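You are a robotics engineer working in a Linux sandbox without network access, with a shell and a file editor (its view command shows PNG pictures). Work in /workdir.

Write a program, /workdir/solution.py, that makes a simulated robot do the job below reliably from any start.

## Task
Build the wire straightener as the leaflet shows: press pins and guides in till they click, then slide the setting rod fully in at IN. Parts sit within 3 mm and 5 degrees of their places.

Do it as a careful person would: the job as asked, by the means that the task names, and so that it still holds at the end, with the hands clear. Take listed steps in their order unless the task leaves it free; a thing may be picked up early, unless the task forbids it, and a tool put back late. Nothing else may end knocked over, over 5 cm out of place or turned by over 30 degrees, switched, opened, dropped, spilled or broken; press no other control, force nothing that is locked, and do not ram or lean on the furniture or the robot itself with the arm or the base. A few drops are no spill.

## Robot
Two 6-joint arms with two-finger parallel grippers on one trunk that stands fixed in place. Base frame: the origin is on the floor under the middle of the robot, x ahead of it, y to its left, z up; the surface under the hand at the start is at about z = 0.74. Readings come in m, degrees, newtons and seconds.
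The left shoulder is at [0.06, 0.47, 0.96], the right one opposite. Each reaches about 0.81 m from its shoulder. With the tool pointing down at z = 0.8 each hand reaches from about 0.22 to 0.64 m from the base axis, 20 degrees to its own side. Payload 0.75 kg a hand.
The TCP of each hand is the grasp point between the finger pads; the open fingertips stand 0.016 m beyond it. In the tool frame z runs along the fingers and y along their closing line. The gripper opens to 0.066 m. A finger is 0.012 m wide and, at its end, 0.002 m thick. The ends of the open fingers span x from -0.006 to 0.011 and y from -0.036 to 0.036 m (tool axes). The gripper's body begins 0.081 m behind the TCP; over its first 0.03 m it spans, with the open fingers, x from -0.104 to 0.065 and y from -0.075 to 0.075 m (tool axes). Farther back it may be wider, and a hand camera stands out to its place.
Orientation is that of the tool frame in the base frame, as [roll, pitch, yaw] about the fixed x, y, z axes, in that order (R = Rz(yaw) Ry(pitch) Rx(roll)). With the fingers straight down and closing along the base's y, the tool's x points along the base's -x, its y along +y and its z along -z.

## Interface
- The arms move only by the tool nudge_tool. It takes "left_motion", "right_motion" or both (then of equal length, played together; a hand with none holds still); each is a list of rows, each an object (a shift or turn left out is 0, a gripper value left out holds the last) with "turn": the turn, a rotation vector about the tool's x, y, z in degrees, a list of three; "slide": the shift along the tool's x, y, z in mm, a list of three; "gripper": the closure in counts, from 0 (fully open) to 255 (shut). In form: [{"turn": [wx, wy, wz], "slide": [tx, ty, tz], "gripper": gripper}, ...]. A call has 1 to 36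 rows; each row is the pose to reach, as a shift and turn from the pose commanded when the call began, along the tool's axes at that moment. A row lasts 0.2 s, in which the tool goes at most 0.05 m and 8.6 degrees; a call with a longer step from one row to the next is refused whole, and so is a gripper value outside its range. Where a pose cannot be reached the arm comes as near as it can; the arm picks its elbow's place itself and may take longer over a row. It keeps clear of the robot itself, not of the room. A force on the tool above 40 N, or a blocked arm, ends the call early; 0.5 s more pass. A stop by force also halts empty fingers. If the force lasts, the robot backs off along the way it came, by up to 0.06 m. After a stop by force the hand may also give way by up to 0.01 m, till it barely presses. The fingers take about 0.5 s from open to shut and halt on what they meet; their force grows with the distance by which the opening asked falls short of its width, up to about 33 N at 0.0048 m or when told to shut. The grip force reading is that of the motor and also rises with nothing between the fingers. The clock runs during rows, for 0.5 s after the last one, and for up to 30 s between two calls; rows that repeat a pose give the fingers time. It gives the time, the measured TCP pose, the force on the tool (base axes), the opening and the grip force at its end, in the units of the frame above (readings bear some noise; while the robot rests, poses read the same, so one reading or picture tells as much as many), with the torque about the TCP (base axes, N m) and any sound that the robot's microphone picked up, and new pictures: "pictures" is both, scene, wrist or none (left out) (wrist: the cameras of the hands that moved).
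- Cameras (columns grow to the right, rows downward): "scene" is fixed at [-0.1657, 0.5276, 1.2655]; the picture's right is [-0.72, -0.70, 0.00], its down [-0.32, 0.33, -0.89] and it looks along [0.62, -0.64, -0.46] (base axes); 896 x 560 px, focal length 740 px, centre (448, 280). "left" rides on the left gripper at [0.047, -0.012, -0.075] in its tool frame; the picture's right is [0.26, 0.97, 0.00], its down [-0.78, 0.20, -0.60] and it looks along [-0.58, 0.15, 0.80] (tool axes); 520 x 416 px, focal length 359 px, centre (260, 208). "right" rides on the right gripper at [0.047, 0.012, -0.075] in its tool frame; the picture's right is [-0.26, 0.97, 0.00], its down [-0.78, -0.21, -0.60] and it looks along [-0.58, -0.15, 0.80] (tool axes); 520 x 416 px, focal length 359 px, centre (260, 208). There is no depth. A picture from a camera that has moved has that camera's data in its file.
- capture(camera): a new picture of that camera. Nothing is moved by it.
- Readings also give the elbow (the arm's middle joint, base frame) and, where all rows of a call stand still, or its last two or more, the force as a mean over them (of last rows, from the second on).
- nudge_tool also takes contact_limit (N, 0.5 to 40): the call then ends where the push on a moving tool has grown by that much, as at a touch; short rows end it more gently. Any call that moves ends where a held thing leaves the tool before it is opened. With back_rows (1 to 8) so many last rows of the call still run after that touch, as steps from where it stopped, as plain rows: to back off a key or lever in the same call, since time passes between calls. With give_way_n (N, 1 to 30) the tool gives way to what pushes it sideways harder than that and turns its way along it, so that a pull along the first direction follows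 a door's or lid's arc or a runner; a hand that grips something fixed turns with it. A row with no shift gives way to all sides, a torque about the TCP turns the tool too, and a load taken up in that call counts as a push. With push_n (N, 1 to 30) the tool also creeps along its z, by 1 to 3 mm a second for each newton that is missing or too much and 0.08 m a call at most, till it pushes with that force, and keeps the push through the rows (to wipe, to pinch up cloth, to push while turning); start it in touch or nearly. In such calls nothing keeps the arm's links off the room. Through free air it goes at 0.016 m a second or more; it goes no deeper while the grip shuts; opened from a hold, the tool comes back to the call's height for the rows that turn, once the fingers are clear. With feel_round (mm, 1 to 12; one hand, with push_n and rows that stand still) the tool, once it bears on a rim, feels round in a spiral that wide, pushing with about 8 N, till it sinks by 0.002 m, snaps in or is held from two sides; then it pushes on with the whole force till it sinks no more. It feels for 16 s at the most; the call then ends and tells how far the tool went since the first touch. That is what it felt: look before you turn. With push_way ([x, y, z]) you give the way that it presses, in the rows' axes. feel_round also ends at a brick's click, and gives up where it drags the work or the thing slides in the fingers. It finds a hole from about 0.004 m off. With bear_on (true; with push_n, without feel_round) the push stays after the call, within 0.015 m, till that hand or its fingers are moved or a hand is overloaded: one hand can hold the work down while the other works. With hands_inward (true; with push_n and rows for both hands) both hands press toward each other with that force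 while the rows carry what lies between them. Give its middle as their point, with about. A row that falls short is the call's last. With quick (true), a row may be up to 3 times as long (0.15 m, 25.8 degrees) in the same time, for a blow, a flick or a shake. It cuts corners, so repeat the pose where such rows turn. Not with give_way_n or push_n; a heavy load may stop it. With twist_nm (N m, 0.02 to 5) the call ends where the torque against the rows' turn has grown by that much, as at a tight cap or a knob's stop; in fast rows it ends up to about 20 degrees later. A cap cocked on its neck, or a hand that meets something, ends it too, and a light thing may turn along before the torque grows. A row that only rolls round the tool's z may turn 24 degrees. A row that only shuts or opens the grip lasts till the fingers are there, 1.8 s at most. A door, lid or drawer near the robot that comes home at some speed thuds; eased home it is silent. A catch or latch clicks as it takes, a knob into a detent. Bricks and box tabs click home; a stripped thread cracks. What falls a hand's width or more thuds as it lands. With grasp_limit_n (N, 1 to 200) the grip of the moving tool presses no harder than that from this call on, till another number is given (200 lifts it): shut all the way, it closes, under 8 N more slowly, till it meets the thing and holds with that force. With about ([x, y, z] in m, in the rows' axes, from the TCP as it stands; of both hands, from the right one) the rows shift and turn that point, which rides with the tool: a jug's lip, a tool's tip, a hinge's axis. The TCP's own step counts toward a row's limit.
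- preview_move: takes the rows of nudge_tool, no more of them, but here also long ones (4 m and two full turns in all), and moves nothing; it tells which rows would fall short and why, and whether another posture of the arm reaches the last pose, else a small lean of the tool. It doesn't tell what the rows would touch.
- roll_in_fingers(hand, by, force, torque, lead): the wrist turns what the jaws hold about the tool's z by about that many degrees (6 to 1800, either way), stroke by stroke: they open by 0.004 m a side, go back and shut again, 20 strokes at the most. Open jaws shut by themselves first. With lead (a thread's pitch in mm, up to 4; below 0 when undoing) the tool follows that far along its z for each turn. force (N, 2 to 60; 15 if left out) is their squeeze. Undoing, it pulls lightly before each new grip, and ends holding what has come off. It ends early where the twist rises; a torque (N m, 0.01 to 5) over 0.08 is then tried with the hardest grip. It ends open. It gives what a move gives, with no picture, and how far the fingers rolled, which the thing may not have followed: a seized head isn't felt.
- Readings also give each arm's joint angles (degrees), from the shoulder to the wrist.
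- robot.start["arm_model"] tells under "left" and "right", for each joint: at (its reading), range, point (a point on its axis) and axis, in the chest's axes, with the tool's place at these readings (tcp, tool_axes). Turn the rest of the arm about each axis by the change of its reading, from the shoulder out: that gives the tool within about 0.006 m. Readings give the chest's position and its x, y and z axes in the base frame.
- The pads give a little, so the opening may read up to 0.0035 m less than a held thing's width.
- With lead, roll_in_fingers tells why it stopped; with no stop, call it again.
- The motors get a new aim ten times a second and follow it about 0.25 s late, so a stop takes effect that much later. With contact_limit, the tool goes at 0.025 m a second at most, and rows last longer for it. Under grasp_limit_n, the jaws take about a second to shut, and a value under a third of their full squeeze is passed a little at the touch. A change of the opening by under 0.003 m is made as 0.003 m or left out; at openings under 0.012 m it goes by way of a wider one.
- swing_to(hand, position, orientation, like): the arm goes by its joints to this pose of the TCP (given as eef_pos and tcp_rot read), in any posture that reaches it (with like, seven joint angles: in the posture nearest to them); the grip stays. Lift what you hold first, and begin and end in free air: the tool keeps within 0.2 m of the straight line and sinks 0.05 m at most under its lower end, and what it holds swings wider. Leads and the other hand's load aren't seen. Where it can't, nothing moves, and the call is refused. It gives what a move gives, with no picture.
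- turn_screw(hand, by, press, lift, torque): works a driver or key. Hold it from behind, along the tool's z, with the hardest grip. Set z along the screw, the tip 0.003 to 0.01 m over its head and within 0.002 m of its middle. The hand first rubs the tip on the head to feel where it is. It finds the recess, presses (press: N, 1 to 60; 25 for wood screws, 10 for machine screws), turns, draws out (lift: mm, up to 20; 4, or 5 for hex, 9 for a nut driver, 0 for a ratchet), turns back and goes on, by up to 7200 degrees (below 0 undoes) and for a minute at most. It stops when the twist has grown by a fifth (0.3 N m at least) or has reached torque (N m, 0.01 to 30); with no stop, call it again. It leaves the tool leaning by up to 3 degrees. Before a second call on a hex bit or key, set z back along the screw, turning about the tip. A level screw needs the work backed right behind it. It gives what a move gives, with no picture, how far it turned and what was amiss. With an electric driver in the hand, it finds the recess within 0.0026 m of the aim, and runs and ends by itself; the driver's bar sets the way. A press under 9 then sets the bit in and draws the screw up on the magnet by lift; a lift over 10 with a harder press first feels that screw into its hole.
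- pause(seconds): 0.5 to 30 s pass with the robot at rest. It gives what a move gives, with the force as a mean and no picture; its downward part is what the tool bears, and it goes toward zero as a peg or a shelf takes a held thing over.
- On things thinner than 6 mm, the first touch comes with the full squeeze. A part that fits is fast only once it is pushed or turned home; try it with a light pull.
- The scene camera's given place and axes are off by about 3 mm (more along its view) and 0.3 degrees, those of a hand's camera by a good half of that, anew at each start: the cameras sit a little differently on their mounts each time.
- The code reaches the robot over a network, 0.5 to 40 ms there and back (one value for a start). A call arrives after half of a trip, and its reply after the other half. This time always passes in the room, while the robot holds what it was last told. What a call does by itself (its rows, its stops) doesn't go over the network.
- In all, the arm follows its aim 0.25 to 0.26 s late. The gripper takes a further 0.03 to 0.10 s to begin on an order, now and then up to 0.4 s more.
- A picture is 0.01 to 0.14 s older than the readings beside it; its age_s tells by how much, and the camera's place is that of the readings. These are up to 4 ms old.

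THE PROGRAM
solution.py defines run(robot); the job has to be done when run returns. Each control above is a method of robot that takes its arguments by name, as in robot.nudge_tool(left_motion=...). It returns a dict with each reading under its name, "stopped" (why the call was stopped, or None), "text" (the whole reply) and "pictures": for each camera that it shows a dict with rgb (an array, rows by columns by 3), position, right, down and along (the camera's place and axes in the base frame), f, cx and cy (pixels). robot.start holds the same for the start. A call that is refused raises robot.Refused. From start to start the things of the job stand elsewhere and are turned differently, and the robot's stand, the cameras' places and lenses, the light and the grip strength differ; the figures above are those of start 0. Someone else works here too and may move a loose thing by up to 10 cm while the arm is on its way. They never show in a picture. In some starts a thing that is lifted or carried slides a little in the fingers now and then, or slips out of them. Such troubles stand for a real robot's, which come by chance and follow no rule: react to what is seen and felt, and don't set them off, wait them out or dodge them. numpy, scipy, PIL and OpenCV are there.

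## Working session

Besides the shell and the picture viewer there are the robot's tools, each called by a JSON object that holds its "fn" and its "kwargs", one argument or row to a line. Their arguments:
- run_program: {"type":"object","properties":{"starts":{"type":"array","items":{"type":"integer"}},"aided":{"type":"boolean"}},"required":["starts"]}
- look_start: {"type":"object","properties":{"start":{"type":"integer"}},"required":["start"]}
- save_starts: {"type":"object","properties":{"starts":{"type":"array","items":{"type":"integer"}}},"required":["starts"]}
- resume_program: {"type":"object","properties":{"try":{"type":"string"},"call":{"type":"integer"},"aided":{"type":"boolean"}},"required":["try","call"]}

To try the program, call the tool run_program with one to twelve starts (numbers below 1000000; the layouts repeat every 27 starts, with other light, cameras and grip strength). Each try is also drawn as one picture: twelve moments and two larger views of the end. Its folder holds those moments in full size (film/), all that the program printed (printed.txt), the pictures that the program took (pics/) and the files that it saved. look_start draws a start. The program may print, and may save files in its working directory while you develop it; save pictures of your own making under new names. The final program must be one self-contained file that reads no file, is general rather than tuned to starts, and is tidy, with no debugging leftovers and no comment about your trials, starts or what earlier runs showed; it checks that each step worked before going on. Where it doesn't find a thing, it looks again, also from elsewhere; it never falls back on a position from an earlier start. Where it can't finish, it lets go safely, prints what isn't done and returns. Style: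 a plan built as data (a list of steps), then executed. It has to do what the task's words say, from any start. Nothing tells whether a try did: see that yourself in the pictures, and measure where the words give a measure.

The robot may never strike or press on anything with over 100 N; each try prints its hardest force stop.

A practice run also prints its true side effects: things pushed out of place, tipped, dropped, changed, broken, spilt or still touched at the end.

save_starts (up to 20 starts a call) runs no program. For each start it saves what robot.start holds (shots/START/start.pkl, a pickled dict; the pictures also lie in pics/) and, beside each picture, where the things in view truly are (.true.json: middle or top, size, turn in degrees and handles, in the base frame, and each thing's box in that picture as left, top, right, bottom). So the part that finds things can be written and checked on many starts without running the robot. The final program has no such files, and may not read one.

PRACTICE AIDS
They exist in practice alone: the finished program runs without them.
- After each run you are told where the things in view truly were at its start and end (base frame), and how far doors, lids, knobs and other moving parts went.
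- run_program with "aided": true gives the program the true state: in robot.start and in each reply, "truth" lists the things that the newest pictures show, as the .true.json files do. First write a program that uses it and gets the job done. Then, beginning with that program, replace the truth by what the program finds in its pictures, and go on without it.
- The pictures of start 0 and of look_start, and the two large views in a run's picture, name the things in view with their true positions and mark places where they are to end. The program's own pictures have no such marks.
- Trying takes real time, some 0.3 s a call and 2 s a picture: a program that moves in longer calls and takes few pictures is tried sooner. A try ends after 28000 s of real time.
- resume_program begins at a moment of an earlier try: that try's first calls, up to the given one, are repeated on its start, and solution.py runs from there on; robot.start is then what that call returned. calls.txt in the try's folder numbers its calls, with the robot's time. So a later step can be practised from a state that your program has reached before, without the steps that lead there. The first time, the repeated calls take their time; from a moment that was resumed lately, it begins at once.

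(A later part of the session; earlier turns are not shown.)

```bash
cd /workdir; cat src/a_geometry.py src/b_arm.py src/c_view.py
```

```text
"""Builds the wire straightener: bushes, rollers, axle pins, wire guides, setting rod.

The robot first calibrates its arms and cameras on the marks of the two kit trays and
maps the bench.  It then works through a list of steps.  Every step looks at its part,
plans a grip that suits both ends of the move (with a stop on the bench or a change of
hands where none does), measures the part in the fingers, sets it in and checks it.

Lengths are in mm and angles in degrees; poses are 4 x 4 matrices in the base frame.
"""
from collections import Counter
from collections.abc import Callable
from contextlib import suppress
from copy import copy
from dataclasses import dataclass
from functools import cache, cached_property
from itertools import chain, islice, pairwise, product

import cv2
import numpy as np
from scipy.spatial import ConvexHull
from scipy.spatial.transform import Rotation

cv2.setNumThreads(1)
LOG = []; np.set_printoptions(linewidth=200, suppress=True, precision=1)  #DBG
def log(*a): [f(*a) for f in LOG]  #DBG
SHOW = []  #DBG
def show(*a): [f(*a) for f in SHOW]  #DBG
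def CHECKPOINT(*a): pass  #DBG

X, Y, Z = 0, 1, 2
UP = np.array([0.0, 0.0, 1.0])
BENCH = 740.0


class Setback(Exception):
    """A move did not go as planned; the step has to look again and start over."""


class Missing(Setback):
    """A part is not where it was thought to be: the place, and pictures of it."""


# ------------------------------------------------------------------ geometry

def turn(axis, angle):
    """Rotations about one coordinate axis."""
    angle = np.radians(angle)
    pose = np.tile(np.eye(4), np.shape(angle) + (1, 1))
    i, j = (axis + 1) % 3, (axis + 2) % 3
    pose[..., i, i] = pose[..., j, j] = np.cos(angle)
    pose[..., j, i] = np.sin(angle)
    pose[..., i, j] = -np.sin(angle)
    return pose


def shift(x=0.0, y=0.0, z=0.0):
    """Translations."""
    offset = np.stack(np.broadcast_arrays(x, y, z), -1)
    pose = np.tile(np.eye(4), offset.shape[:-1] + (1, 1))
    pose[..., :3, 3] = offset
    return pose


def twist(motion):
    """Poses from a shift and a rotation vector, six numbers each."""
    motion = np.asarray(motion, float)
    pose = shift(motion[..., 0], motion[..., 1], motion[..., 2])
    turns = Rotation.from_rotvec(motion[..., 3:].reshape(-1, 3), degrees=True)
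    pose[..., :3, :3] = turns.as_matrix().reshape(motion.shape[:-1] + (3, 3))
    return pose


def untwist(pose):
    """The six numbers of poses."""
    turns = Rotation.from_matrix(pose[..., :3, :3].reshape(-1, 3, 3)).as_rotvec(degrees=True)
    return np.concatenate([pose[..., :3, 3], turns.reshape(pose.shape[:-2] + (3,))], -1)


def invert(pose):
    result = np.zeros_like(pose)
    result[..., :3, :3] = np.swapaxes(pose[..., :3, :3], -1, -2)
    result[..., :3, 3:] = -result[..., :3, :3] @ pose[..., :3, 3:]
    result[..., 3, 3] = 1.0
    return result


def carry(pose, points):
    """Points of a frame, seen from outside it."""
    return points @ np.swapaxes(pose[..., :3, :3], -1, -2) + pose[..., None, :3, 3]


def place_of(pose):
    return pose[..., :3, 3]


def moved(pose, offset):
    """Poses shifted along the base axes."""
    offset = np.asarray(offset, float)
    return shift(offset[..., 0], offset[..., 1], offset[..., 2]) @ pose


def flat_pose(x, y, z, yaw):
    return shift(x, y, z) @ turn(Z, yaw)


def heading(vector):
    return np.degrees(np.arctan2(vector[..., 1], vector[..., 0]))


def length(vector):
    return np.sqrt(np.einsum("...i,...i", vector, vector))


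def unit(vector):
    return vector / (length(vector)[..., None] + 1e-12)


def angle_between(a, b):
    return np.degrees(np.arccos(np.clip((unit(a) * unit(b)).sum(-1), -1, 1)))


def wrapped(angle):
    return (angle + 180.0) % 360.0 - 180.0


def combinations(*ranges):
    """Every combination of the values, as one flat array per range."""
    return [grid.ravel() for grid in np.meshgrid(*ranges, indexing="ij")]


class Solid:
    """A convex body, for tests of clearance and of sight."""

    def __init__(self, corners, planes=None):
        self.corners = np.asarray(corners, float)
        if planes is None:
            planes = np.unique(ConvexHull(self.corners).equations.round(5), axis=0)
        self.planes = planes
        self.centre = self.corners.mean(0)
        self.radius = length(self.corners - self.centre).max()

    def at(self, pose):
        return Solid(carry(pose, self.corners), self.planes @ invert(pose))

    def distance(self, points):
        """How far points lie outside; never more than the true distance."""
        heights = self.planes[:, :3] @ points.reshape(-1, 3).T
        heights += self.planes[:, 3:]
        return heights.max(0).reshape(points.shape[:-1])

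    def hides(self, eye, points, grow=0.0):
        """Which points the body hides from the eye."""
        start = points @ self.planes[:, :3].T + self.planes[:, 3] - grow
        rate = (eye - points) @ self.planes[:, :3].T
        crossing = -start / np.where(abs(rate) < 1e-9, 1e-9, rate)
        enter = np.where(rate < -1e-9, crossing, 0.0).max(-1)
        leave = np.where(rate < -1e-9, 1.0, crossing).min(-1)
        return np.maximum(enter, 0.0) < np.minimum(leave, 1.0)


def box(xs, ys, zs):
    return Solid(np.stack(combinations(xs, ys, zs), -1))


def drum(radius, zs, sides=16):
    angle, z = combinations(np.arange(sides) * 2 * np.pi / sides, zs)
    return Solid(np.stack([radius * np.cos(angle), radius * np.sin(angle), z], -1))


class Shape:
    """Solids that move together, with points on their surface."""

    def __init__(self, points, solids):
        self.points, self.solids = points, solids
        self.centre = (points.min(0) + points.max(0)) / 2
        self.radius = length(points - self.centre).max()

    def gaps(self, poses, obstacles, enough=20.0):
        """The least gap to the obstacles at each pose; exact only between zero and `enough`."""
        gaps = np.full(len(poses), 1.0) * enough
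        if not len(poses):
            return gaps
        middles = carry(poses, self.centre[None])[:, 0]
        middle = middles.mean(0)
        reach = length(middles - middle).max() + self.radius + gaps.max()
        for obstacle in obstacles:
            if obstacle.distance(middle) < reach:
                near = np.flatnonzero((obstacle.distance(middles) < self.radius + gaps) & (gaps > -3))
                points = (poses[near, :3, :3].reshape(-1, 3) @ self.points.T).reshape(len(near), 3, len(self.points))
                gap = obstacle.distance(np.moveaxis(points + poses[near, :3, 3:], 2, 0)).min(0)
                close = (gap < gaps[near] + 8) & (gap > -3)
                if obstacle.radius < 100 and close.any():
                    corners = carry(invert(poses[near[close]]), obstacle.corners)
                    for solid in self.solids:
                        gap[close] = np.minimum(gap[close], solid.distance(corners).min(-1))
                gaps[near] = np.minimum(gaps[near], gap)
        return gaps


def solve(residuals, spread, start=None, tolerance=0.5, rounds=4):
    """Robust least squares about zero with the given prior spreads.

    `residuals` maps rows of unknowns to rows of residuals in pixels.
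    Returns the unknowns, their covariance and the last residuals.
    """
    spread = np.asarray(spread, float)
    x = np.zeros(len(spread)) if start is None else np.array(start, float)
    probes = np.vstack([np.zeros(len(x)), 0.01 * np.eye(len(x))])
    for _ in range(rounds):
        values = residuals(x + probes)
        now, slopes = values[0], (values[1:] - values[0]) / 0.01
        weights = 1.0 / (tolerance ** 2 + now ** 2)
        information = (slopes * weights) @ slopes.T + np.diag(spread ** -2)
        step = np.linalg.solve(information, slopes @ (weights * now) + x / spread ** 2)
        x -= step
    return x, np.linalg.inv(information), now - step @ slopes


# ------------------------------------------------------------------ the arms

OPEN = 66.0
JOINT_RANGE = np.array([[-60, 110], [-60, 68], [24, 150], [-125, 125], [14, 118], [-170, 170]])
ERROR_SPREAD = np.array([0.6, 0.8, 0.8, 2.5, 2.5, 2.5,       # joint zeros
                         5.0, 5.0, 5.0, 0.5, 0.5, 0.5,       # the arm's foot
                         1.6, 1.6, 1.6, 0.25, 0.25, 0.25])   # the camera's mount
BENCH_MIDDLE = shift(480.0, 0.0, BENCH)

# Sections of a finger from its tip back: z, lowest and highest x, inner and outer y.
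FINGER = np.array([[16, -2, 8.5, 0, 2.5], [0, -7, 11.5, 0.5, 9], [-35, -22, 19, 2.5, 25],
                   [-50, -31, 28, 3, 29], [-76, -31, 28, 3, 29]])


def finger_piece(side, zs):
    """A stretch of one finger of the shut hand."""
    x0, x1, y0, y1 = (np.interp(np.negative(zs), -FINGER[:, 0], FINGER[:, k]) for k in range(1, 5))
    points = np.array([np.stack([x, side * y, zs], -1)
                       for x, y in ((x0, y0), (x1, y0), (x0, y1), (x1, y1), ((x0 + x1) / 2, y1))])
    return Shape(points.reshape(-1, 3), [Solid(points[:4, [0, len(zs) // 2, -1]].reshape(-1, 3))])


FINGERS = {side: [finger_piece(side, zs) for zs in ((16, 12, 8, 4, 0, -6, -13), (-13, -22, -35, -50, -62, -76))]
           for side in (1, -1)}


def read_pose(reply, hand):
    pose = shift(*(1000.0 * np.array(reply[hand + "_eef_pos"])))
    pose[:3, :3] = Rotation.from_euler("xyz", reply[hand + "_tcp_rot"], degrees=True).as_matrix()
    return pose


def given_camera(picture):
    pose = shift(*(1000.0 * np.array(picture["position"])))
    axes = np.stack([picture["right"], picture["down"], picture["along"]], -1)
    pose[:3, :3] = Rotation.from_matrix(axes).as_matrix()
    return pose


def lattice(xs, ys, zs):
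    return np.stack(combinations(xs, ys, zs), -1).astype(float)


class Arm:
    """Kinematics and shape of one arm, with the errors that calibration finds."""

    def __init__(self, hand, start):
        self.hand = hand
        self.sign = 1 if hand == "right" else -1
        model = start["arm_model"][hand]
        points = 1000.0 * np.array(model["point"])
        self.shoulder = points[1] + 1000.0 * np.array(start["chest position"])
        upper = points[3] - points[1]
        self.upper = length(upper)
        self.crook = angle_between(upper, UP) - model["at"][1]
        self.fore = length(points[5] - points[3])
        self.reach = length(1000.0 * np.array(model["tcp"]) - points[5])
        self.mount = invert(read_pose(start, hand)) @ given_camera(start["pictures"][hand])
        self.errors = np.zeros(18)
        near, far = sorted([-2 * self.sign, 30 * self.sign])
        self.body = [box((-35, 26), (-76, 76), (-112, -74)),
                     Solid([[x, y, z] for y in (near, far) for x, z in
                            ((20, -82), (20, -90), (51, -71), (65, -84), (50, -98))]),
                     Solid([[x, y, z] for y in (-25, 25) for x, z in
                            ((-35, -105), (-35, -130), (-94, -87), (-110, -116), (-70, -137))]),
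                     box((-42, 25), (-25, 25), (-200, -112))]
        self.body_shape = Shape(np.vstack([lattice((-35, 26), np.linspace(-76, 76, 9), (-74, -112)),
                                           lattice((-94, -65), (-25, -8, 8, 25), (-87,)),
                                           lattice((51,), np.linspace(near, far, 3), (-71,)),
                                           *[solid.corners for solid in self.body[1:3]]]), self.body[:3])
        self.joints = np.zeros(6)
        self.command = np.zeros(6)
        self.sure = False   # whether the command is known, and not just guessed
        self.opening = OPEN

    def frames(self, q):
        """Frames of the upper arm, the forearm and the tool for joint angles."""
        waist = shift(*self.shoulder) @ turn(Z, self.sign * q[..., 0])
        upper = waist @ turn(Y, q[..., 1] + self.crook)
        fore = upper @ shift(z=self.upper) @ turn(Y, q[..., 2] - self.crook)
        wrist = fore @ shift(z=self.fore) @ turn(Z, self.sign * q[..., 3]) @ turn(Y, q[..., 4])
        return upper, fore, wrist @ turn(Z, self.sign * q[..., 5]) @ shift(z=self.reach)

    def nominal(self, q):
        """The tool pose that the robot reads at these joint angles."""
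        return self.frames(q)[2]

    def nominal_joints(self, pose):
        """Joint angles for poses as the robot reads them; NaN where out of reach."""
        wrist = place_of(pose) - self.reach * pose[..., :3, Z] - self.shoulder
        cosine = ((wrist ** 2).sum(-1) - self.upper ** 2 - self.fore ** 2) / (2 * self.upper * self.fore)
        bend = np.arccos(np.where(abs(cosine) <= 1, cosine, np.nan))
        lean = np.degrees(np.arctan2(length(wrist[..., :2]), wrist[..., 2])
                          - np.arctan2(self.fore * np.sin(bend), self.upper + self.fore * cosine))
        bend = np.degrees(bend)
        rest = invert(turn(Z, heading(wrist)) @ turn(Y, lean + bend)) @ pose
        return np.stack([self.sign * heading(wrist), lean - self.crook, bend + self.crook,
                         self.sign * heading(rest[..., :3, Z]),
                         np.degrees(np.arccos(np.clip(rest[..., 2, 2], -1, 1))),
                         self.sign * np.degrees(np.arctan2(rest[..., 2, 1], -rest[..., 2, 0]))], -1)

    @staticmethod
    def foot(errors):
        return BENCH_MIDDLE @ twist(errors[..., 6:12]) @ invert(BENCH_MIDDLE)

    def tool(self, q=None, errors=None):
        """Where the tool truly is at these readings."""
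        q = self.joints if q is None else q
        errors = self.errors if errors is None else errors
        return self.foot(errors) @ self.nominal(q + errors[..., :6])

    def camera(self, q=None, errors=None):
        errors = self.errors if errors is None else errors
        return self.tool(q, errors) @ self.lens(errors)

    def lens(self, errors=None):
        """The camera's pose in the tool frame."""
        return self.mount @ twist((self.errors if errors is None else errors)[..., 12:])

    def joints_for(self, pose):
        """Readings at which the tool truly has these poses."""
        return self.nominal_joints(invert(self.foot(self.errors)) @ pose) - self.errors[:6]

    @staticmethod
    def leeway(q):
        """Degrees left to the nearest end of the working range; negative beyond it."""
        room = np.minimum(q - JOINT_RANGE[:, 0], JOINT_RANGE[:, 1] - q).min(-1)
        return np.nan_to_num(room, nan=-99.0)

    def jacobian(self, q):  #DBG
        """Tool motion (mm and degrees, base axes) per degree of each joint."""  #DBG
        poses = self.tool(q + 0.01 * np.vstack([np.zeros(6), np.eye(6)]))  #DBG
        turns = untwist(poses[1:] @ invert(poses[0]))[:, 3:]  #DBG
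        return np.hstack([place_of(poses[1:]) - place_of(poses[0]), turns]).T / 0.01  #DBG
  #DBG
    def point(self, point):
        """Where a point of the tool frame is now."""
        return carry(self.tool(), point[None])[0]

    def speeds(self, point):
        """How far each joint moves a point of the tool frame per degree."""
        places = carry(self.tool(self.joints + 0.01 * np.vstack([np.zeros(6), np.eye(6)])), point[None])[:, 0]
        return (places[1:] - places[0]).T / 0.01

    def fingers(self, opening):
        """The fingers as solids in the tool frame."""
        return [solid.at(shift(y=side * opening / 2))
                for side, pieces in FINGERS.items() for piece in pieces for solid in piece.solids]

    def gaps(self, poses, opening, obstacles, enough=20.0):
        """The least gap between the hand and the obstacles at each tool pose."""
        gaps = enough
        for side, pieces in FINGERS.items():
            for piece in pieces:
                gaps = piece.gaps(poses @ shift(y=side * opening / 2), obstacles, gaps)
        return self.body_shape.gaps(poses, obstacles, gaps + 4.0) - 4.0

    def can_take(self, q, leeway=0.0):
        """Which postures lie within the joints' ranges and keep the hand off the forearm."""
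        fine = self.leeway(q) >= leeway
        _, fore, tool = self.frames(q[fine])
        corners = carry(invert(fore) @ tool, self.body[2].corners)
        fine[fine] = ((length(corners[..., :2]) > 50) | (corners[..., Z] > self.fore + 20)).all(-1)
        return fine

    def solids(self, q=None):
        """The whole arm as solids in the base frame."""
        q = self.joints if q is None else q
        upper, fore, _ = self.frames(q + self.errors[:6])
        tool = self.tool(q)
        return ([solid.at(tool) for solid in self.fingers(self.opening) + self.body]
                + [LINK.at(upper), LINK.at(fore)])


LINK = box((-45, 45), (-45, 45), (-30, 335))


# ------------------------------------------------------------------ pictures

# Colours against that of the bench: warmth, greenness and the spreads of both.
PAINTS = {"bench": (0.0, 0.0, 0.06, 0.014), "blue": (-0.62, -0.048, 0.11, 0.016),
          "orange": (0.75, -0.14, 0.28, 0.026), "bronze": (0.5, -0.075, 0.25, 0.03),
          "brass": (0.35, 0.05, 0.25, 0.026), "plain": (-0.27, -0.02, 0.12, 0.02),
          "red": (1.0, -0.6, 0.4, 0.2)}
PAINT_NUMBERS = {paint: number for number, paint in enumerate(PAINTS, 1)}


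def sample(image, pixels):
    """Bilinear samples of an image; zero outside it."""
    count = pixels.size // 2
    flat = np.zeros((count + 1024 - count % 1024, 2), np.float32)
    flat[:count] = pixels.reshape(-1, 2)
    values = cv2.remap(image, flat.reshape(-1, 1024, 2), None, cv2.INTER_LINEAR)
    return values.reshape(len(flat), -1)[:count].reshape(pixels.shape[:-1] + image.shape[2:])


def blur(image, sigma):
    return cv2.GaussianBlur(image, (0, 0), sigma)


def grain(tones):
    """Edges as vectors at twice their angle, about one long whatever their contrast."""
    across, down = (cv2.Sobel(tones, -1, *order, scale=0.125) for order in ((1, 0), (0, 1)))
    xx, yy, xy = (cv2.transform(a * b, np.ones((1, 3))) for a, b in
                  ((across, across), (down, down), (across, down)))
    scale = 0.5 * (xx + yy) + 0.5 * cv2.dilate(xx + yy, np.ones((3, 3), np.uint8)) + 0.02 ** 2
    return cv2.merge([(xx - yy) / scale, 2 * xy / scale])


class View:
    """One picture with its camera and with what stood in its way."""

    def __init__(self, picture, pose, arm=None):
        self.rgb = np.ascontiguousarray(picture["rgb"])
        self.focal = float(picture["f"])
        self.centre = np.array([picture["cx"], picture["cy"]]) - 0.5
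        self.size = np.array(self.rgb.shape[1::-1])
        self.pose = pose
        self.arm = arm
        self.joints = None if arm is None else arm.joints.copy()
        self.blockers = []
        self.tint = np.zeros(2)

    @property
    def eye(self):
        return place_of(self.pose)

    def shifted(self, correction):
        """The same picture with its camera moved."""
        view = copy(self)
        view.pose, view.blockers = correction @ self.pose, [solid.at(correction) for solid in self.blockers]
        return view

    def project(self, points, pose=None):
        local = carry(invert(self.pose if pose is None else pose), points)
        return local[..., :2] / np.maximum(local[..., 2:], 1.0) * self.focal + self.centre

    def shows(self, points, others=(), border=3):
        """Which points lie in the picture with nothing in front of them."""
        pixels = self.project(points)
        seen = ((pixels > border) & (pixels < self.size - 1 - border)).all(-1)
        if not seen.any():
            return seen
        middle = points[seen].mean(0)
        extent = length(points[seen] - middle).max()
        ray = self.eye - middle
        for solids, grow in ((self.blockers, 0.7), (others, -0.3)):
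            for solid in solids:
                along = np.clip((solid.centre - middle) @ ray / (ray @ ray), 0, 1)
                if length(solid.centre - middle - along * ray) < solid.radius + extent + 1:
                    seen[seen] = ~solid.hides(self.eye, points[seen], grow)
        return seen

    def normals(self, points, tangents, pose=None):
        """Pixels of edge points and the directions across the edge there."""
        pixels = self.project(points, pose)
        along = unit(self.project(points + 0.1 * tangents, pose) - pixels)
        return pixels, np.stack([along[..., 1], -along[..., 0]], -1)

    @cached_property
    def marks(self):
        """How much each pixel looks like a thin white line on blue."""
        smooth = blur(self.rgb.astype(np.float32), 0.8)
        ground = cv2.morphologyEx(smooth, cv2.MORPH_OPEN, np.ones((7, 7), np.uint8))
        blue = (ground[..., 2] + 5) > 1.15 * (ground[..., 0] + 5)
        return np.minimum(np.log((smooth[..., 0] + 8) / (ground[..., 0] + 8)), 0.8) * blue

    @cached_property
    def tones(self):
        """Brightness and two colour contrasts, which shade changes little."""
        red, green, blue = cv2.split(cv2.log(blur(self.rgb.astype(np.float32), 0.7) + 20.0))
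        return cv2.merge([(red + green + blue) / 3, blur(2 * (red - blue), 0.6), blur(2 * green - red - blue, 0.6)])

    @cached_property
    def hues(self):
        """Warmth and greenness at half size."""
        red, green, blue = cv2.split(cv2.log(cv2.pyrDown(self.rgb.astype(np.float32)) + 6.0))
        return cv2.merge([red - blue, green - 0.6 * red - 0.4 * blue])

    @cached_property
    def paints(self):
        """The number of the likeliest paint at half size; zero where the robot is in the way."""
        table = np.array(list(PAINTS.values()), np.float32)
        misfit = ((self.hues - self.tint.astype(np.float32))[:, :, None] - table[:, :2]) / table[:, 2:]
        paints = 1 + (3 * np.log1p((misfit ** 2).sum(-1) / 4) + np.log(table[:, 2:].prod(-1))).argmin(-1)
        rows, columns = np.mgrid[4:self.size[1]:8, 4:self.size[0]:8]
        rays = np.stack([columns - self.centre[0], rows - self.centre[1], 0 * rows + self.focal], -1)
        ends = carry(self.pose, 1000.0 * unit(rays.reshape(-1, 3)))
        hidden = np.any([solid.hides(self.eye, ends, 1.0) for solid in self.blockers], 0)
        hidden = cv2.resize(hidden.reshape(rows.shape).astype(np.uint8), paints.shape[::-1])
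        return (paints * (hidden == 0)).astype(np.uint8)

    def paint_at(self, points):
        return sample(self.paints, np.rint(self.project(points) / 2))

    @cached_property
    def grains(self):
        """The picture's edges at full, half and quarter size."""
        half = cv2.pyrDown(self.tones)
        return [grain(blur(self.tones, 0.6)), grain(half), grain(cv2.pyrDown(half))]

    def agreement(self, pixels, normals, slack=0.0):
        """How well the picture's edges run across these normals, within `slack` pixels or so."""
        level = int(slack > 2.0) + int(slack > 4.0)
        seen, wanted = sample(self.grains[level], pixels / 2 ** level), doubled(normals)
        return seen[..., 0] * wanted[..., 0] + seen[..., 1] * wanted[..., 1]

    def edge_search(self, pixels, normals, reach):
        """Offsets to the clearest edge near each pixel, and how well it runs as expected."""
        offsets = np.arange(-reach - 0.5, reach + 0.6, 0.5)
        places = pixels[:, None] + offsets[:, None] * normals[:, None]
        tones = sample(self.tones, places + 0.5 * normals[:, None]) - sample(self.tones, places - 0.5 * normals[:, None])
        offset, height = crest(length(tones), offsets, np.exp(-0.8 * (offsets / reach) ** 2))
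        return offset, (height > 0) * self.agreement(pixels + offset[:, None] * normals, normals)

    def forget(self):
        """Frees the images derived from the picture."""
        for name in ("marks", "tones", "grains", "hues", "paints"):
            self.__dict__.pop(name, None)


class Plan:
    """A level grid over the bench, with a border so that patterns may reach past its ends."""

    def __init__(self, xs, ys, step, border):
        self.step, self.border = step, int(border / step) + 1
        margin = self.border * step
        self.xs, self.ys = (np.arange(low - margin, high + margin, step) for low, high in (xs, ys))

    def points(self, z):
        return lattice(self.xs, self.ys, [z]).reshape(len(self.xs), len(self.ys), 3)

    def match(self, image, pattern, yaws, weights=None):
        """The best mean that a flat pattern of points collects from an image, and its (x, y, yaw)."""
        weights = np.ones(len(pattern)) if weights is None else weights
        rows, columns = np.array(image.shape) - 2 * self.border
        best = (-np.inf, None)
        for yaw in yaws:
            cells = np.rint(carry(turn(Z, yaw), pattern[:, :3])[:, :2] / self.step).astype(int)
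            total = np.zeros((rows, columns), np.float32)
            for (i, j), weight in zip(cells + self.border, weights / len(pattern)):
                cv2.scaleAdd(image[i:i + rows, j:j + columns], weight, total, total)
            i, j = np.unravel_index(total.argmax(), total.shape)
            if total[i, j] > best[0]:
                best = (total[i, j], (self.xs[i + self.border], self.ys[j + self.border], yaw))
        return best


def doubled(directions):
    """Unit vectors at twice the angle, which are the same for opposite directions."""
    x, y = directions[..., 0], directions[..., 1]
    return np.stack([x * x - y * y, 2 * x * y], -1)


def crest(profiles, offsets, liking=None):
    """Place and height of the highest crest in each profile; height zero where there is none."""
    inner = profiles[:, 1:-1]
    crests = np.where((inner >= profiles[:, :-2]) & (inner > profiles[:, 2:]), inner, 0.0)
    best = (crests if liking is None else crests * liking[1:-1]).argmax(1)
    rows = np.arange(len(profiles))
    before, top, after = (profiles[rows, best + k] for k in range(3))
    between = 0.5 * (before - after) / np.minimum(before - 2 * top + after, -1e-9)
    return offsets[best + 1] + np.clip(between, -1, 1) * (offsets[1] - offsets[0]), crests[rows, best]


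def circle(x, y, z, radius, count):
    """Points and tangents of a level circle."""
    angle = (np.arange(count) + 0.5) * 2 * np.pi / count
    cos, sin, zero = np.cos(angle), np.sin(angle), np.zeros(count)
    return np.stack([x + radius * cos, y + radius * sin, z + zero, -sin, cos, zero], -1)


def line(a, b, count):
    """Points and tangents of a straight edge, clear of its ends."""
    a, b = np.array(a, float), np.array(b, float)
    points = a + (np.arange(count)[:, None] + 0.7) / (count + 0.4) * (b - a)
    return np.hstack([points, np.tile(unit(b - a), (count, 1))])


def rectangle(x, y, z, half_x, half_y, step):
    corners = [(x + i * half_x, y + j * half_y, z) for i, j in ((1, 1), (-1, 1), (-1, -1), (1, -1))]
    return np.vstack([line(a, b, max(2, round(length(np.subtract(a, b)) / step)))
                      for a, b in zip(corners, corners[1:] + corners[:1])])


def posed(pose, edges):
    """Points and tangents of edges, carried by a pose."""
    return carry(pose, edges[:, :3]), edges[:, 3:6] @ np.swapaxes(pose[..., :3, :3], -1, -2)
```

```bash
cd /workdir; cat src/d_calib.py src/e_models.py src/f_motion.py
```

```text
# ------------------------------------------------------------------ calibration

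TRAY_TOP = BENCH + 16.0
TRAY_SIZES = ((150.0, 66.0), (124.0, 66.0))
PIN_SOCKETS = [(62.0 * i, 33.0 * j) for i, j in ((0.5, 1), (-0.5, 1), (-1.5, 1), (-0.5, -1), (-1.5, -1))]
TRAY_MARKS = (
    np.vstack([circle(60 * i, 33 * j, 0, 19.23 if (i % 2 == 0) == (j > 0) else 10.18, 24)
               for i in range(-2, 3) for j in (-1, 1)]),
    np.vstack([circle(x, y, 0, 13.2, 24) for x, y in PIN_SOCKETS]
              + [rectangle(62 * i, 33 * j, 0, 11.3, 8.25, 4) for i, j in ((1.5, 1), (0.5, -1))]))


def find_trays(views):
    """Places (x, y, yaw) of the two kit trays from their marks, or None."""
    plan = Plan((200.0, 750.0), (-560.0, 560.0), 2.5, 170.0)
    plane = plan.points(TRAY_TOP)
    lines = np.max([sample(view.marks, view.project(plane)) for view in views], 0)
    lines = blur(np.minimum(lines, 0.4), 1.0)
    lines -= blur(lines, 3.5)
    matches = [plan.match(lines, marks[::2], np.arange(-40.0, 40.1, 2.0)) for marks in TRAY_MARKS]
    if min(score for score, _ in matches) < 0.015:
        return None
    return np.array([place for _, place in matches])


class Calibration:
    """Fits joint zeros, arm feet, camera mounts and tray places to sightings of the marks."""

    SPREAD = np.concatenate([ERROR_SPREAD, ERROR_SPREAD, [3, 3, 3, 0.3, 0.3, 0.3], [4, 4, 2] * 2])

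    def __init__(self, arms, scene_pose, trays):
        self.arms, self.given_scene, self.rough_trays = arms, scene_pose, trays
        self.values = np.zeros(len(self.SPREAD))
        self.covariance = np.diag(self.SPREAD ** 2.0)
        self.sightings = {}

    def tray_poses(self, values=None):
        values = self.values if values is None else values
        places = self.rough_trays + values[..., 42:].reshape(values.shape[:-1] + (2, 3))
        return flat_pose(places[..., 0], places[..., 1], TRAY_TOP, places[..., 2])

    def scene_pose(self, values=None):
        return self.given_scene @ twist((self.values if values is None else values)[..., 36:42])

    def camera(self, view, values):
        if view.arm is None:
            return self.scene_pose(values)
        first = 18 * self.arms.index(view.arm)
        return view.arm.camera(view.joints, values[..., first:first + 18])

    def mark_points(self, values):
        trays = self.tray_poses(values)
        pairs = [posed(trays[..., k, :, :], marks) for k, marks in enumerate(TRAY_MARKS)]
        return tuple(np.concatenate(arrays, -2) for arrays in zip(*pairs))

    def sight(self, view, values, reach):
        """The marks found within `reach` pixels of where these values put them."""
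        pixels, normals = view.normals(*self.mark_points(values), self.camera(view, values))
        offsets = np.arange(-reach, reach + 0.1, 0.5)
        profiles = sample(view.marks, pixels[:, None] + offsets[:, None] * normals[:, None])
        offset, height = crest(cv2.GaussianBlur(profiles, (7, 1), 1.5), offsets)
        found = height > 0.15
        return found, (pixels + offset[:, None] * normals)[found], normals[found]

    def misfit(self, sightings, values):
        points = self.mark_points(values)[0]
        return np.concatenate([
            ((view.project(points[..., found, :], self.camera(view, values)) - pixels) * normals).sum(-1)
            for view, (found, pixels, normals) in sightings.items()], -1)

    def add(self, view):
        """Finds the marks in a new picture, within what is still uncertain, and refits."""
        root = 2.0 * np.linalg.cholesky(self.covariance)
        draws = np.random.default_rng(0).normal(size=(1500, len(self.values))) * 0.6
        draws[:300] *= np.linspace(0, 1, 300)[:, None]
        guesses = self.values + draws @ root.T
        points = self.mark_points(self.values)[0][::2]
        scores = sample(blur(view.marks, 3.0), view.project(points, self.camera(view, guesses))).sum(1)
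        best, sighting = 40, None
        for draw in draws[np.argsort(-scores)[:4]]:
            for reach in (10, 6, 3, 2.5):
                seen = {view: self.sight(view, self.values + root @ draw, reach)}
                draw, _, misfit = solve(lambda rows: self.misfit(seen, self.values + rows @ root.T),
                                        np.ones(len(draw)), draw, reach / 5, 2)
            if (abs(misfit) < 0.5).sum() > best:
                best, sighting = (abs(misfit) < 0.5).sum(), seen
                start = self.values + root @ draw
        if sighting is not None:
            self.sightings.update(sighting)
            self.refit(start, 2)
        return sighting is not None

    def refit(self, start, rounds):
        self.values, self.covariance, misfit = solve(
            lambda rows: self.misfit(self.sightings, rows), self.SPREAD, start, 0.5, rounds)
        for k, arm in enumerate(self.arms):
            arm.errors = self.values[18 * k:18 * k + 18]
        return misfit

    def polish(self, views):
        """Sights all pictures anew with the fitted values and gives them their true poses."""
        self.sightings = {view: self.sight(view, self.values, 2.5) for view in views}
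        misfit = self.refit(self.values, 4)
        for view in views:
            view.pose = self.camera(view, self.values)
        return np.median(abs(misfit))



# ------------------------------------------------------------------ the things on the bench

def edged(edges, first, second, chamfer=0.0):
    """Edges with the normals of the two faces that meet there and the width of their chamfer."""
    columns = [np.broadcast_to(column, (len(edges), 3)) for column in (first, second)]
    return np.hstack([edges, *columns, np.full((len(edges), 1), chamfer)])


def rim(radius, z, side, end, chamfer=0.0, count=24):
    """A round edge between a wall (facing out: 1, in: -1) and an end (up: 1, down: -1)."""
    edges = circle(0, 0, z, radius, count)
    return edged(edges, side * edges[:, :3] * [1, 1, 0] / radius, end * UP, chamfer)


def drawn(edges, normal=UP):
    """Edges that lie within one face."""
    return edged(edges, normal, normal)


def block(half, step, chamfer=0.0):
    """The twelve edges of a block about the origin."""
    axes, edges = np.eye(3), []
    for k in range(3):
        along, count = axes[k] * (half[k] - chamfer), max(2, round(2 * half[k] / step))
        for i, j in zip(*combinations((1, -1), (1, -1))):
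            first, second = i * axes[k - 1], j * axes[k - 2]
            middle = (first + second) * half
            edges.append(edged(line(middle - along, middle + along, count), first, second, chamfer))
    return np.vstack(edges)


def placed(pose, edges):
    result = edges.copy()
    result[:, :3] = carry(pose, edges[:, :3])
    result[:, 3:12] = (edges[:, 3:12].reshape(-1, 3) @ pose[:3, :3].T).reshape(-1, 9)
    return result


@dataclass(eq=False)
class Model:
    """What a kind of thing looks like and what room it takes."""
    name: str
    solids: list
    edges: np.ndarray
    barrels: tuple = ()   # radius, two heights and point count of each round wall about z
    paints: tuple = ()
    rests: tuple = ()     # ways to lie on a level top: height, tilt, roll, and the yaw that repeats it
    support: float = 0.5  # from which a fit to it counts
    bore: tuple = ()      # radius and half length of a bore along z

    @cached_property
    def shape(self):
        return Shape(np.vstack([solid.corners for solid in self.solids]), self.solids)

    @cached_property
    def core(self):
        """Points just inside the material."""
        return (self.edges[:, :3] - 1.5 * (self.edges[:, 6:9] + self.edges[:, 9:12]))[::3]

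    @cached_property
    def leanings(self):
        """Ways to lean on something, given like the rests."""
        tilts = {"pin": (35, 50, 65, 95, 110, 125, 145), "guide": range(22, 180, 22), "rod": (82, 94, 100)}
        return [(-carry(turn(Y, tilt) @ turn(Z, roll), self.shape.points)[:, Z].min(), tilt, roll, 360)
                for tilt in tilts.get(self.name, (15, 30, 45, 60, 75))
                for roll in ((0, 45, 90, 135) if self.name == "guide" else (0,))]

    def outline(self, eye):
        """Points and tangents of the edges that an eye in the model's frame sees."""
        corners, tangents, first, second = (self.edges[:, k:k + 3] for k in (0, 3, 6, 9))
        chamfer, rays = self.edges[:, 12], unit(eye - corners)
        on_first, on_second = (rays * first).sum(-1), (rays * second).sum(-1)
        on_chamfer = 0.7 * (on_first + on_second)
        single = chamfer * on_chamfer < 0.004 * length(eye - corners)
        middle = np.where((on_first > 0) & (on_second > 0), 0.5, (on_first > 0) == (on_chamfer > 0))
        edges = []
        for share, chosen in ((middle[:, None], single & (np.maximum(on_first, on_second) > 0.12)),
                              (0.0, ~single), (1.0, ~single)):
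            points = corners - chamfer[:, None] * (share * first + (1 - share) * second)
            edges.append(np.hstack([points, tangents, corners])[chosen])
        for radius, low, high, count in self.barrels:
            if length(eye[:2]) > radius + 0.2 * abs(eye[Z]):
                for side in (1, -1):
                    angle = np.arctan2(eye[Y], eye[X]) + side * np.arccos(radius / length(eye[:2]))
                    x, y = radius * np.cos(angle), radius * np.sin(angle)
                    contour = line((x, y, low), (x, y, high), count)
                    edges.append(np.hstack([contour, contour[:, :3]]))
        edges = np.vstack(edges)
        for solid in self.solids:
            edges = edges[~solid.hides(eye, edges[:, 6:], -0.3)]
        return np.vstack([edges[:, :6], self.far_rim(eye)]) if self.bore else edges[:, :6]

    def far_rim(self, eye):
        """What the eye sees of the bore's far end by looking through it."""
        radius, half = self.bore
        far = circle(0, 0, -np.sign(eye[Z]) * half, radius, 20)
        near = far[:, :3] + (eye - far[:, :3]) * 2 * half / (abs(eye[Z]) + half)
        return far[length(near[:, :2]) < radius - 0.4]


def blocks(name, extents, step):
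    """A model made of boxes."""
    edges = [placed(shift(*np.mean(extent, 1)), block(np.diff(extent)[:, 0] / 2, step)) for extent in extents]
    return Model(name, [box(*extent) for extent in extents], np.vstack(edges))


BUSH = Model("bush", [drum(8, (-10, 10))],
             np.vstack([rim(radius, 10 * end, side, end, chamfer, count) for end in (1, -1)
                        for radius, side, chamfer, count in ((8, 1, 0.75, 24), (5.15, -1, 0.7, 16))]),
             ((8, -9, 9, 8),), ("bronze", "orange"), ((10, 0, 0, 1), (8, 90, 0, 180)), 0.55, (5.15, 9.3))
ROLLER = Model("roller", [drum(17, (-7.5, 7.5), 24)],
               np.vstack([rim(radius, 7.5 * end, side, end, chamfer, count) for end in (1, -1)
                          for radius, side, chamfer, count in ((17, 1, 0.45, 36), (8.2, -1, 0.75, 20))]),
               ((17, 4, 7, 2), (17, -7, -4, 2)), ("plain",), ((7.5, 0, 0, 1), (17, 90, 0, 180)), 0.6, (8.2, 6.75))
PIN = Model("pin", [drum(11, (10, 20)), drum(5, (-20, 10), 10)],
            np.vstack([rim(10.8, 20, 1, 1, 0.6, 28), rim(10.8, 10, 1, -1, 0.5, 28), rim(5, -20, 1, -1, 1.0, 12)]),
            ((10.8, 10.5, 19, 4), (5, -16, 9, 11)), ("plain",), ((8.8, 79, 0, 360), (8, 0, 0, 1), (20, 180, 0, 1)))
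WIRE_HEIGHT = 4.4
GUIDE = Model("guide", [box((-6, 6), (-8.8, 8.8), (-13.2, 13.2))],
              np.vstack([block(np.array([6, 8.8, 13.2]), 2.6)] + [
                  placed(shift(x=6 * side, z=WIRE_HEIGHT) @ turn(Y, 90 * side), drawn(circle(0, 0, 0, 5.3, 24)))
                  for side in (1, -1)] + [
                  placed(turn(Z, yaw), drawn(line((x, -y, -4.5), (x, y, -4.5), 9), (1.0, 0.0, 0.0)))
                  for yaw, x, y in ((0, 6, 8.8), (90, 8.8, 6), (180, 6, 8.8), (270, 8.8, 6))]), (), ("brass",),
              ((6, 90, 0, 360), (13.2, 0, 0, 180), (8.8, 90, 90, 360), (13.2, 180, 0, 180)))
ROD_TIP = 193.0
ROD = Model("rod", [drum(6.5, (-15, 15))] + [drum(2, zs, 6) for zs in pairwise(np.linspace(-ROD_TIP, -15, 9))],
            np.vstack([rim(6.4, 15, 1, 1, 0.8, 20), rim(6.4, -15, 1, -1, 0.8, 20)]),
            ((6.4, -14, 14, 10), (2, -186, -16, 30)), ("red",), ((6.5, 88.5, 0, 360),), 0.45)

ROW = 17.25
HOLES = [(-50.0, ROW), (-25.0, -ROW), (0.0, ROW), (25.0, -ROW), (50.0, ROW)]
SLOTS = (-79.0, 79.0)
BED_TOP = BENCH + 22.0
BED = Model("bed", [box((-90, 90), (-36, 36), (-22, 0))],
            np.vstack([placed(shift(z=-11), block(np.array([90, 36, 11]), 7.0, 0.5))]
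                      + [drawn(circle(x, y, 0, 9.0, 20)) for x, y in HOLES]
                      + [drawn(rectangle(x, 0, 0, 7.1, 10.1, 3.5)) for x in SLOTS]), (), ("orange", "bronze"))
TRAYS = [blocks("tray", [((-x, x), (-y, y), (-16, 0))], 10.0) for x, y in TRAY_SIZES]
STAND = blocks("stand", [((-72, 72), (-24, 24), (0, 8)), ((53, 62), (-12, 12), (8, 32)),
                         ((-62, -53), (-12, 12), (8, 32))], 5.0)
STAND.paints = ("blue",)

# The bench from its near left corner, with the next station's tray, parts and leaflet.
STATION = blocks("station", [((50, 350), (-785, -653), (0, 16))], 14.0)
STATION.edges = np.vstack([STATION.edges, drawn(line((0, 0, 0), (420, 0, 0), 30)),
                           drawn(line((0, 0, 0), (0, -700, 0), 45))])
STATION.solids += [box((0, 900), (-1500, 0), (-200, 0)), box((58, 342), (-1100, -663), (16, 48)),
                   box((295, 350), (-778, -728), (16, 155)), box((385, 600), (-1200, -685), (0, 270))]
LEAFLET = Model("leaflet",
                [Solid([[x, y, z] for y in (-210, 210) for x, z in ((0, 0), (0, 4.5), (146, 262.5), (200, 0))])],
                placed(shift(z=4.5) @ turn(Y, 29.5), drawn(np.vstack(
                    [line((0, -210, 0), (0, 210, 0), 30)]
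                    + [line((0, y, 0), (0, y, 150), 20) for y in (-210, 210)]), (-1.0, 0.0, 0.0))))


@dataclass(eq=False)
class Thing:
    model: Model
    pose: np.ndarray

    @property
    def place(self):
        return place_of(self.pose)

    @property
    def solids(self):
        return [solid.at(self.pose) for solid in self.model.solids]


@dataclass
class Assembly:
    """Things that stand fixed to each other and are fitted to pictures as one."""
    members: list

    def outline(self, eye):
        solids = [(thing, solid) for thing in self.members for solid in thing.solids]
        edges = []
        for thing in self.members:
            own = np.hstack(posed(thing.pose, thing.model.outline(carry(invert(thing.pose), eye[None])[0])))
            for owner, solid in solids:
                if owner is not thing:
                    own = own[~solid.hides(eye, own[:, :3], -0.3)]
            edges.append(own)
        return np.vstack(edges)


def sighted(model, pose, view, others):
    """The model's edges that a view shows, in the model's frame."""
    edges = model.outline(carry(invert(pose), view.eye[None])[0])
    return edges[view.shows(carry(pose, edges[:, :3]), others)]


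def agreement(view, poses, edges, slack):
    """How well the picture's edges run within `slack` mm of a model's, summed for each pose."""
    scale = view.focal / length(view.eye - place_of(poses[0]))
    return view.agreement(*view.normals(*posed(poses, edges)), slack * scale).sum(-1)


@dataclass
class Fit:
    pose: np.ndarray
    support: float   # the share of the edges in view that were found
    count: int       # how many edge points were in view

    @property
    def merit(self):
        return (self.support - 0.3) * np.sqrt(self.count)


def fit(model, pose, views, spread, others=(), axes=None, draws=0):
    """The pose near a given one at which the model's edges lie on those of the pictures.

    `spread` tells how far the pose may be off, along and about `axes` (the base axes if left out).
    """
    pivot = shift(*place_of(pose))
    if axes is not None:
        pivot[:3, :3] = axes[:3, :3]
    spread = np.maximum(spread, 1e-3)
    known = {}

    def poses(rows):
        return pivot @ twist(rows) @ invert(pivot) @ pose

    def edges_at(x):
        if not known or abs((x - known["at"]) * [1, 1, 1, 0.5, 0.5, 0.5]).max() > 1.5:
            edges = {view: sighted(model, poses(x), view, others) for view in views}
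            known.update(at=x, edges={view: seen for view, seen in edges.items() if len(seen) >= 6})
        return known["edges"]

    def misfit(rows):
        moves = poses(rows)
        return np.concatenate([((view.project(carry(moves, points)) - pixels) * normals).sum(-1)
                               for view, points, pixels, normals in matches], -1)

    starts = np.zeros((1, 6))
    edges = edges_at(starts[0])
    if not edges:
        return Fit(pose, 0.0, 0)
    if draws:
        noise = np.random.default_rng(0).normal(size=(draws, 6))
        noise[0] = 0.0
        for narrowing, kept in ((1.0, 6), (0.35, 4), (0.12, 2)):
            guesses = (starts[:, None] + narrowing * spread * noise[:draws // len(starts)]).reshape(-1, 6)
            scores = sum(agreement(view, poses(guesses), seen[::1 + len(seen) // 50], 0.5 * narrowing * spread[:3].max())
                         for view, seen in edges.items())
            starts = guesses[np.argsort(-scores)[:kept]]
            edges = edges_at(starts[0]) or edges
    best = Fit(pose, 0.0, 0)
    for x in starts:
        for reach in (4.0, 2.5, 1.5):
            edges = edges_at(x)
            matches = []
            for view, seen in edges.items():
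                pixels, normals = view.normals(*posed(poses(x), seen))
                offset, clarity = view.edge_search(pixels, normals, reach)
                found = clarity > 0.25
                matches.append((view, seen[found, :3], (pixels + offset[:, None] * normals)[found], normals[found]))
            if not matches:
                break
            x, _, left = solve(misfit, spread, x, 0.3 + reach / 4, 2)
        else:
            count = sum(map(len, edges.values()))
            support = np.exp(-0.5 * left ** 2).sum() / count
            if support > best.support:
                best = Fit(poses(x), support, count)
    return best


def fit_part(model, pose, views, spread, others=(), axes=None, draws=0):
    """Like `fit`, and tries a guide end for end as well."""
    found = fit(model, pose, views, spread, others, axes, draws)
    if model is GUIDE:
        flipped = fit(model, found.pose @ turn(X, 180), views, spread, others, axes)
        return flipped if flipped.merit > found.merit + 0.2 else found
    return found


# ------------------------------------------------------------------ motion

REST = np.array([0.0, 1.0, 0.35, 0.0, 0.1, 0.0])       # a joint rests this far past its command
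DRAG = np.array([0.13, 0.8, 0.35, 0.22, 0.22, 0.25])   # and trails by this much when it moves
STIFFNESS = np.array([1.5, 4.7, 5.0, 0.175, 2.0, 0.18])    # N m per degree
MOST_TRIM = np.maximum(1.5 / STIFFNESS, 0.5)
ROW_SHIFT, ROW_TURN, CALL_ROWS = 48.0, 8.3, 36


def strides(poses):
    """The share of the longest allowed row that each step between poses takes."""
    steps = untwist(invert(poses[:-1]) @ poses[1:])
    return np.maximum(length(steps[:, :3]) / ROW_SHIFT, length(steps[:, 3:]) / ROW_TURN)


def resampled(path, places):
    """Postures at fractional places along a list of postures."""
    return np.stack([np.interp(places, np.arange(len(path)), column) for column in np.transpose(path)], -1)


def densely(path, count=12):
    return resampled(path, np.linspace(0, len(path) - 1, count * (len(path) - 1) + 1))


class Rig:
    """The robot's controls, driven by joint angles with their sag and friction allowed for."""

    def __init__(self, robot):
        self.robot = robot
        self.arms = [Arm(hand, robot.start) for hand in ("left", "right")]
        self.working = self.arms[0]   # the arm that moved last
        self.clicks = 0
        self.note(robot.start)

    def note(self, reply):
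        self.reply = reply
        self.clicks += "snap" in reply.get("text", "")
        for arm in self.arms:
            arm.joints = arm.nominal_joints(read_pose(reply, arm.hand))
            arm.opening = 1000.0 * reply[arm.hand + "_gripper_width"]
        return reply

    def call(self, control, **arguments):
        try:
            return self.note(control(**arguments))
        except self.robot.Refused as refusal:
            raise Setback(str(refusal)) from refusal

    def swing(self, arm, q):
        """Goes through free air to a posture, which also makes the command known again."""
        pose = arm.nominal(q - REST)
        angles = Rotation.from_matrix(pose[:3, :3]).as_euler("xyz", degrees=True)
        self.call(self.robot.swing_to, hand=arm.hand, position=(place_of(pose) / 1000.0).tolist(),
                  orientation=angles.tolist(), like=np.insert(q - REST, 2, 0.0).tolist())
        arm.command, arm.sure = q - REST, True

    def play(self, arm, commands, opening=None, picture=False):
        """Sends joint commands, one to a row."""
        self.working = arm
        for first in range(0, len(commands), CALL_ROWS):
            chunk = commands[first:first + CALL_ROWS]
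            steps = untwist(invert(arm.nominal(arm.command)) @ arm.nominal(chunk))
            rows = [{"slide": step[:3].tolist(), "turn": step[3:].tolist()} for step in steps]
            if opening is not None:
                for row in rows:
                    row["gripper"] = int(round(255 * np.clip(1 - opening / OPEN, 0, 1)))
            pictures = "wrist" if picture and first + CALL_ROWS >= len(commands) else "none"
            reply = self.call(self.robot.nudge_tool, pictures=pictures, **{arm.hand + "_motion": rows})
            if reply["stopped"] or "out of reach" in reply["text"]:
                arm.command, arm.sure = arm.joints.copy(), False
                raise Setback(reply["stopped"] or "the %s arm fell short" % arm.hand)
            arm.command = chunk[-1].copy()
        return reply

    def steer(self, arm, commands, pace=1.0, rests=0, **options):
        """Plays a way of joint commands, starting and ending gently."""
        if np.isnan(commands).any():
            raise Setback("out of reach")
        way = densely(np.vstack([arm.command, commands]), 8)
        along = np.concatenate([[0], np.cumsum(strides(arm.nominal(way)) + 1e-6)])
        count = int(np.ceil(along[-1] / (0.95 * pace) + 0.8))
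        speeds = np.minimum(1.0, 0.6 * np.minimum(np.arange(count) + 1, count - np.arange(count)))
        places = np.interp(np.cumsum(speeds) / speeds.sum() * along[-1], along, np.arange(len(way)))
        return self.play(arm, resampled(way, np.append(places, [len(way)] * rests)), **options)

    def follow(self, arm, path, trim=0.0, **options):
        """Moves along a list of postures."""
        way = densely(np.vstack([arm.joints, path]), 4)
        direction = np.clip(np.diff(way, axis=0) * 4 / 0.3, -1, 1)
        return self.steer(arm, way[1:] - REST + DRAG * direction + trim, **options)

    def glide(self, arm, pose, pace=0.3, **options):
        """Moves the tool along a straight line."""
        start = arm.tool()
        path = arm.joints_for(start @ twist(np.linspace(0.25, 1, 4)[:, None] * untwist(invert(start) @ pose)))
        return self.follow(arm, path, pace=pace, **options)

    def track(self, arm, poses, trim=0.0):
        """Glides from pose to pose, making up on each leg for what the last one missed; gives that trim."""
        for pose in poses:
            self.glide(arm, pose, 0.15, trim=trim)
            trim = np.clip(trim + 0.6 * (arm.joints_for(pose) - arm.joints), -MOST_TRIM, MOST_TRIM)
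            log('    track', (invert(pose) @ arm.tool() @ shift(3, 0, 10))[:3, 3] - [3, 0, 10], trim, self.reply[arm.hand + '_ft_force'])  #DBG
        return trim

    def creep(self, arm, change):
        """Turns joints by small angles, first taking up the play that their friction leaves."""
        lag, edge = arm.joints - arm.command - REST, -DRAG * np.sign(change)
        step = np.where(lag * edge > 0, change, change + lag - 0.7 * edge)
        self.steer(arm, arm.command + np.where(change == 0, 0.0, step))

    def settle(self, arm, pose, point, tolerance, rounds=4):
        """Corrects till a point of the tool is within a tolerance of its goal; gives the miss in tool axes."""
        for left in range(rounds, -1, -1):
            miss = carry(invert(pose), arm.point(point)[None])[0] - point
            log('    settle', miss)  #DBG
            if not left or (abs(miss) < tolerance).all() or length(miss) > 9.0:
                return miss
            change = arm.joints_for(pose) - arm.joints
            self.creep(arm, change * (abs(change) * np.maximum(length(arm.speeds(point).T), 0.5) > 0.4))

    def aim(self, arm, pose, point, tolerance=0.6):
        """Brings a point of the tool just over its goal, onto the arc along which the shoulder lowers it."""
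        for _ in range(10):
            speeds = arm.speeds(point)
            arc = speeds[:, 1] / speeds[Z, 1]
            miss = carry(pose, point[None])[0] - arm.point(point)
            level, aside = (speeds - np.outer(arc, speeds[Z]))[:2], (miss - arc * miss[Z])[:2]
            askew = length(untwist(pose @ invert(arm.tool()))[3:])
            log('    aim', aside, '%.1f %.1f' % (miss[Z], askew))  #DBG
            change = np.zeros(6)
            if length(aside) > 2.5 or askew > 1.5 or not -6.0 < miss[Z] < -1.2:
                change = arm.joints_for(pose) - arm.joints
                change[1] += 3.5 / speeds[Z, 1]
            elif length(aside) > tolerance:
                effort = np.array([3, 0, 3, 1, 1])
                pair = min(([3, 4], [0, 4], [2, 3], [0, 2]),
                           key=lambda pair: length(np.linalg.lstsq(level[:, pair], aside)[0] * effort[pair]))
                change[pair] = np.linalg.lstsq(level[:, pair], aside)[0]
            else:
                return
            self.creep(arm, change * (abs(change) * np.maximum(length(speeds.T), 1.0) > 0.25))

    def sink(self, arm, point, height):
        """Lowers a point of the tool by the shoulder alone, till it is down to a height or bears lightly."""
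        command = arm.joints - REST
        command[1] = max(command[1], arm.command[1])
        for _ in range(12):
            self.play(arm, command + np.outer([0.11, 0.22], np.eye(6)[1]))
            command = arm.command
            log('    sink %.1f lag %.2f' % (arm.point(point)[Z] - height, command[1] + REST[1] - DRAG[1] - arm.joints[1]), self.reply[arm.hand + '_ft_force'])  #DBG
            if arm.point(point)[Z] < height or command[1] + REST[1] - DRAG[1] - arm.joints[1] > 0.2:
                break

    def push(self, arm, pose, point, force):
        """Presses down with a point of the tool, which is held up at about the given pose."""
        q, lower = arm.joints_for(moved(pose, np.outer([0, -8], UP)))
        torques = -force * arm.speeds(point)[Z] * np.degrees(0.001)
        self.steer(arm, q - REST + torques / STIFFNESS + 0.8 * DRAG * np.clip((lower - q) / 0.4, -1, 1), pace=0.2)

    def bear_down(self, arm, pose, point, depth, forces):
        """Takes a point of the tool straight down from a pose, harder as it stalls; gives how far it sank.

        Ends at the depth, at a click, or where the point slides off to one side.
        """
        start, clicks, forces = carry(pose, point[None])[0], self.clicks, list(forces)
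        gone = arm.point(point) - start
        while forces and 0.5 - gone[Z] < depth and length(gone[:2]) < 6.0 and self.clicks == clicks:
            self.push(arm, moved(pose, max(gone[Z] - 3.0, -depth) * UP), point, forces[0])
            before, gone = gone, arm.point(point) - start
            log('    bear', forces[0], gone, self.reply[arm.hand + '_ft_force'])  #DBG
            if before[Z] - gone[Z] < 0.8:
                forces.pop(0)
        return -gone[Z]

    def relax(self, arm):
        """Takes the strain out of the joints, so that the hand stays put when it lets go."""
        self.steer(arm, arm.joints - REST + 0.3 * DRAG * np.eye(6)[1])

    def grip(self, arm, opening):
        """Opens or shuts the fingers and waits for them."""
        if abs(arm.opening - opening) > 1.5:
            self.play(arm, arm.command[None], opening)

    def capture(self, camera):
        reply = self.robot.capture(camera=camera)
        self.clicks += "snap" in reply.get("text", "")
        return reply

    def hand_view(self, arm, reply=None):
        """The picture of a hand's camera, from a reply or taken anew."""
        reply = reply or self.capture(arm.hand)
        return self.framed(View(reply["pictures"][arm.hand], arm.camera(), arm))

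    def scene_view(self, pose, reply=None):
        reply = reply or self.capture("scene")
        return self.framed(View(reply["pictures"]["scene"], pose))

    def framed(self, view):
        for arm in self.arms:
            solids = arm.solids()
            view.blockers += solids[:4] if arm is view.arm else solids
        return view
```

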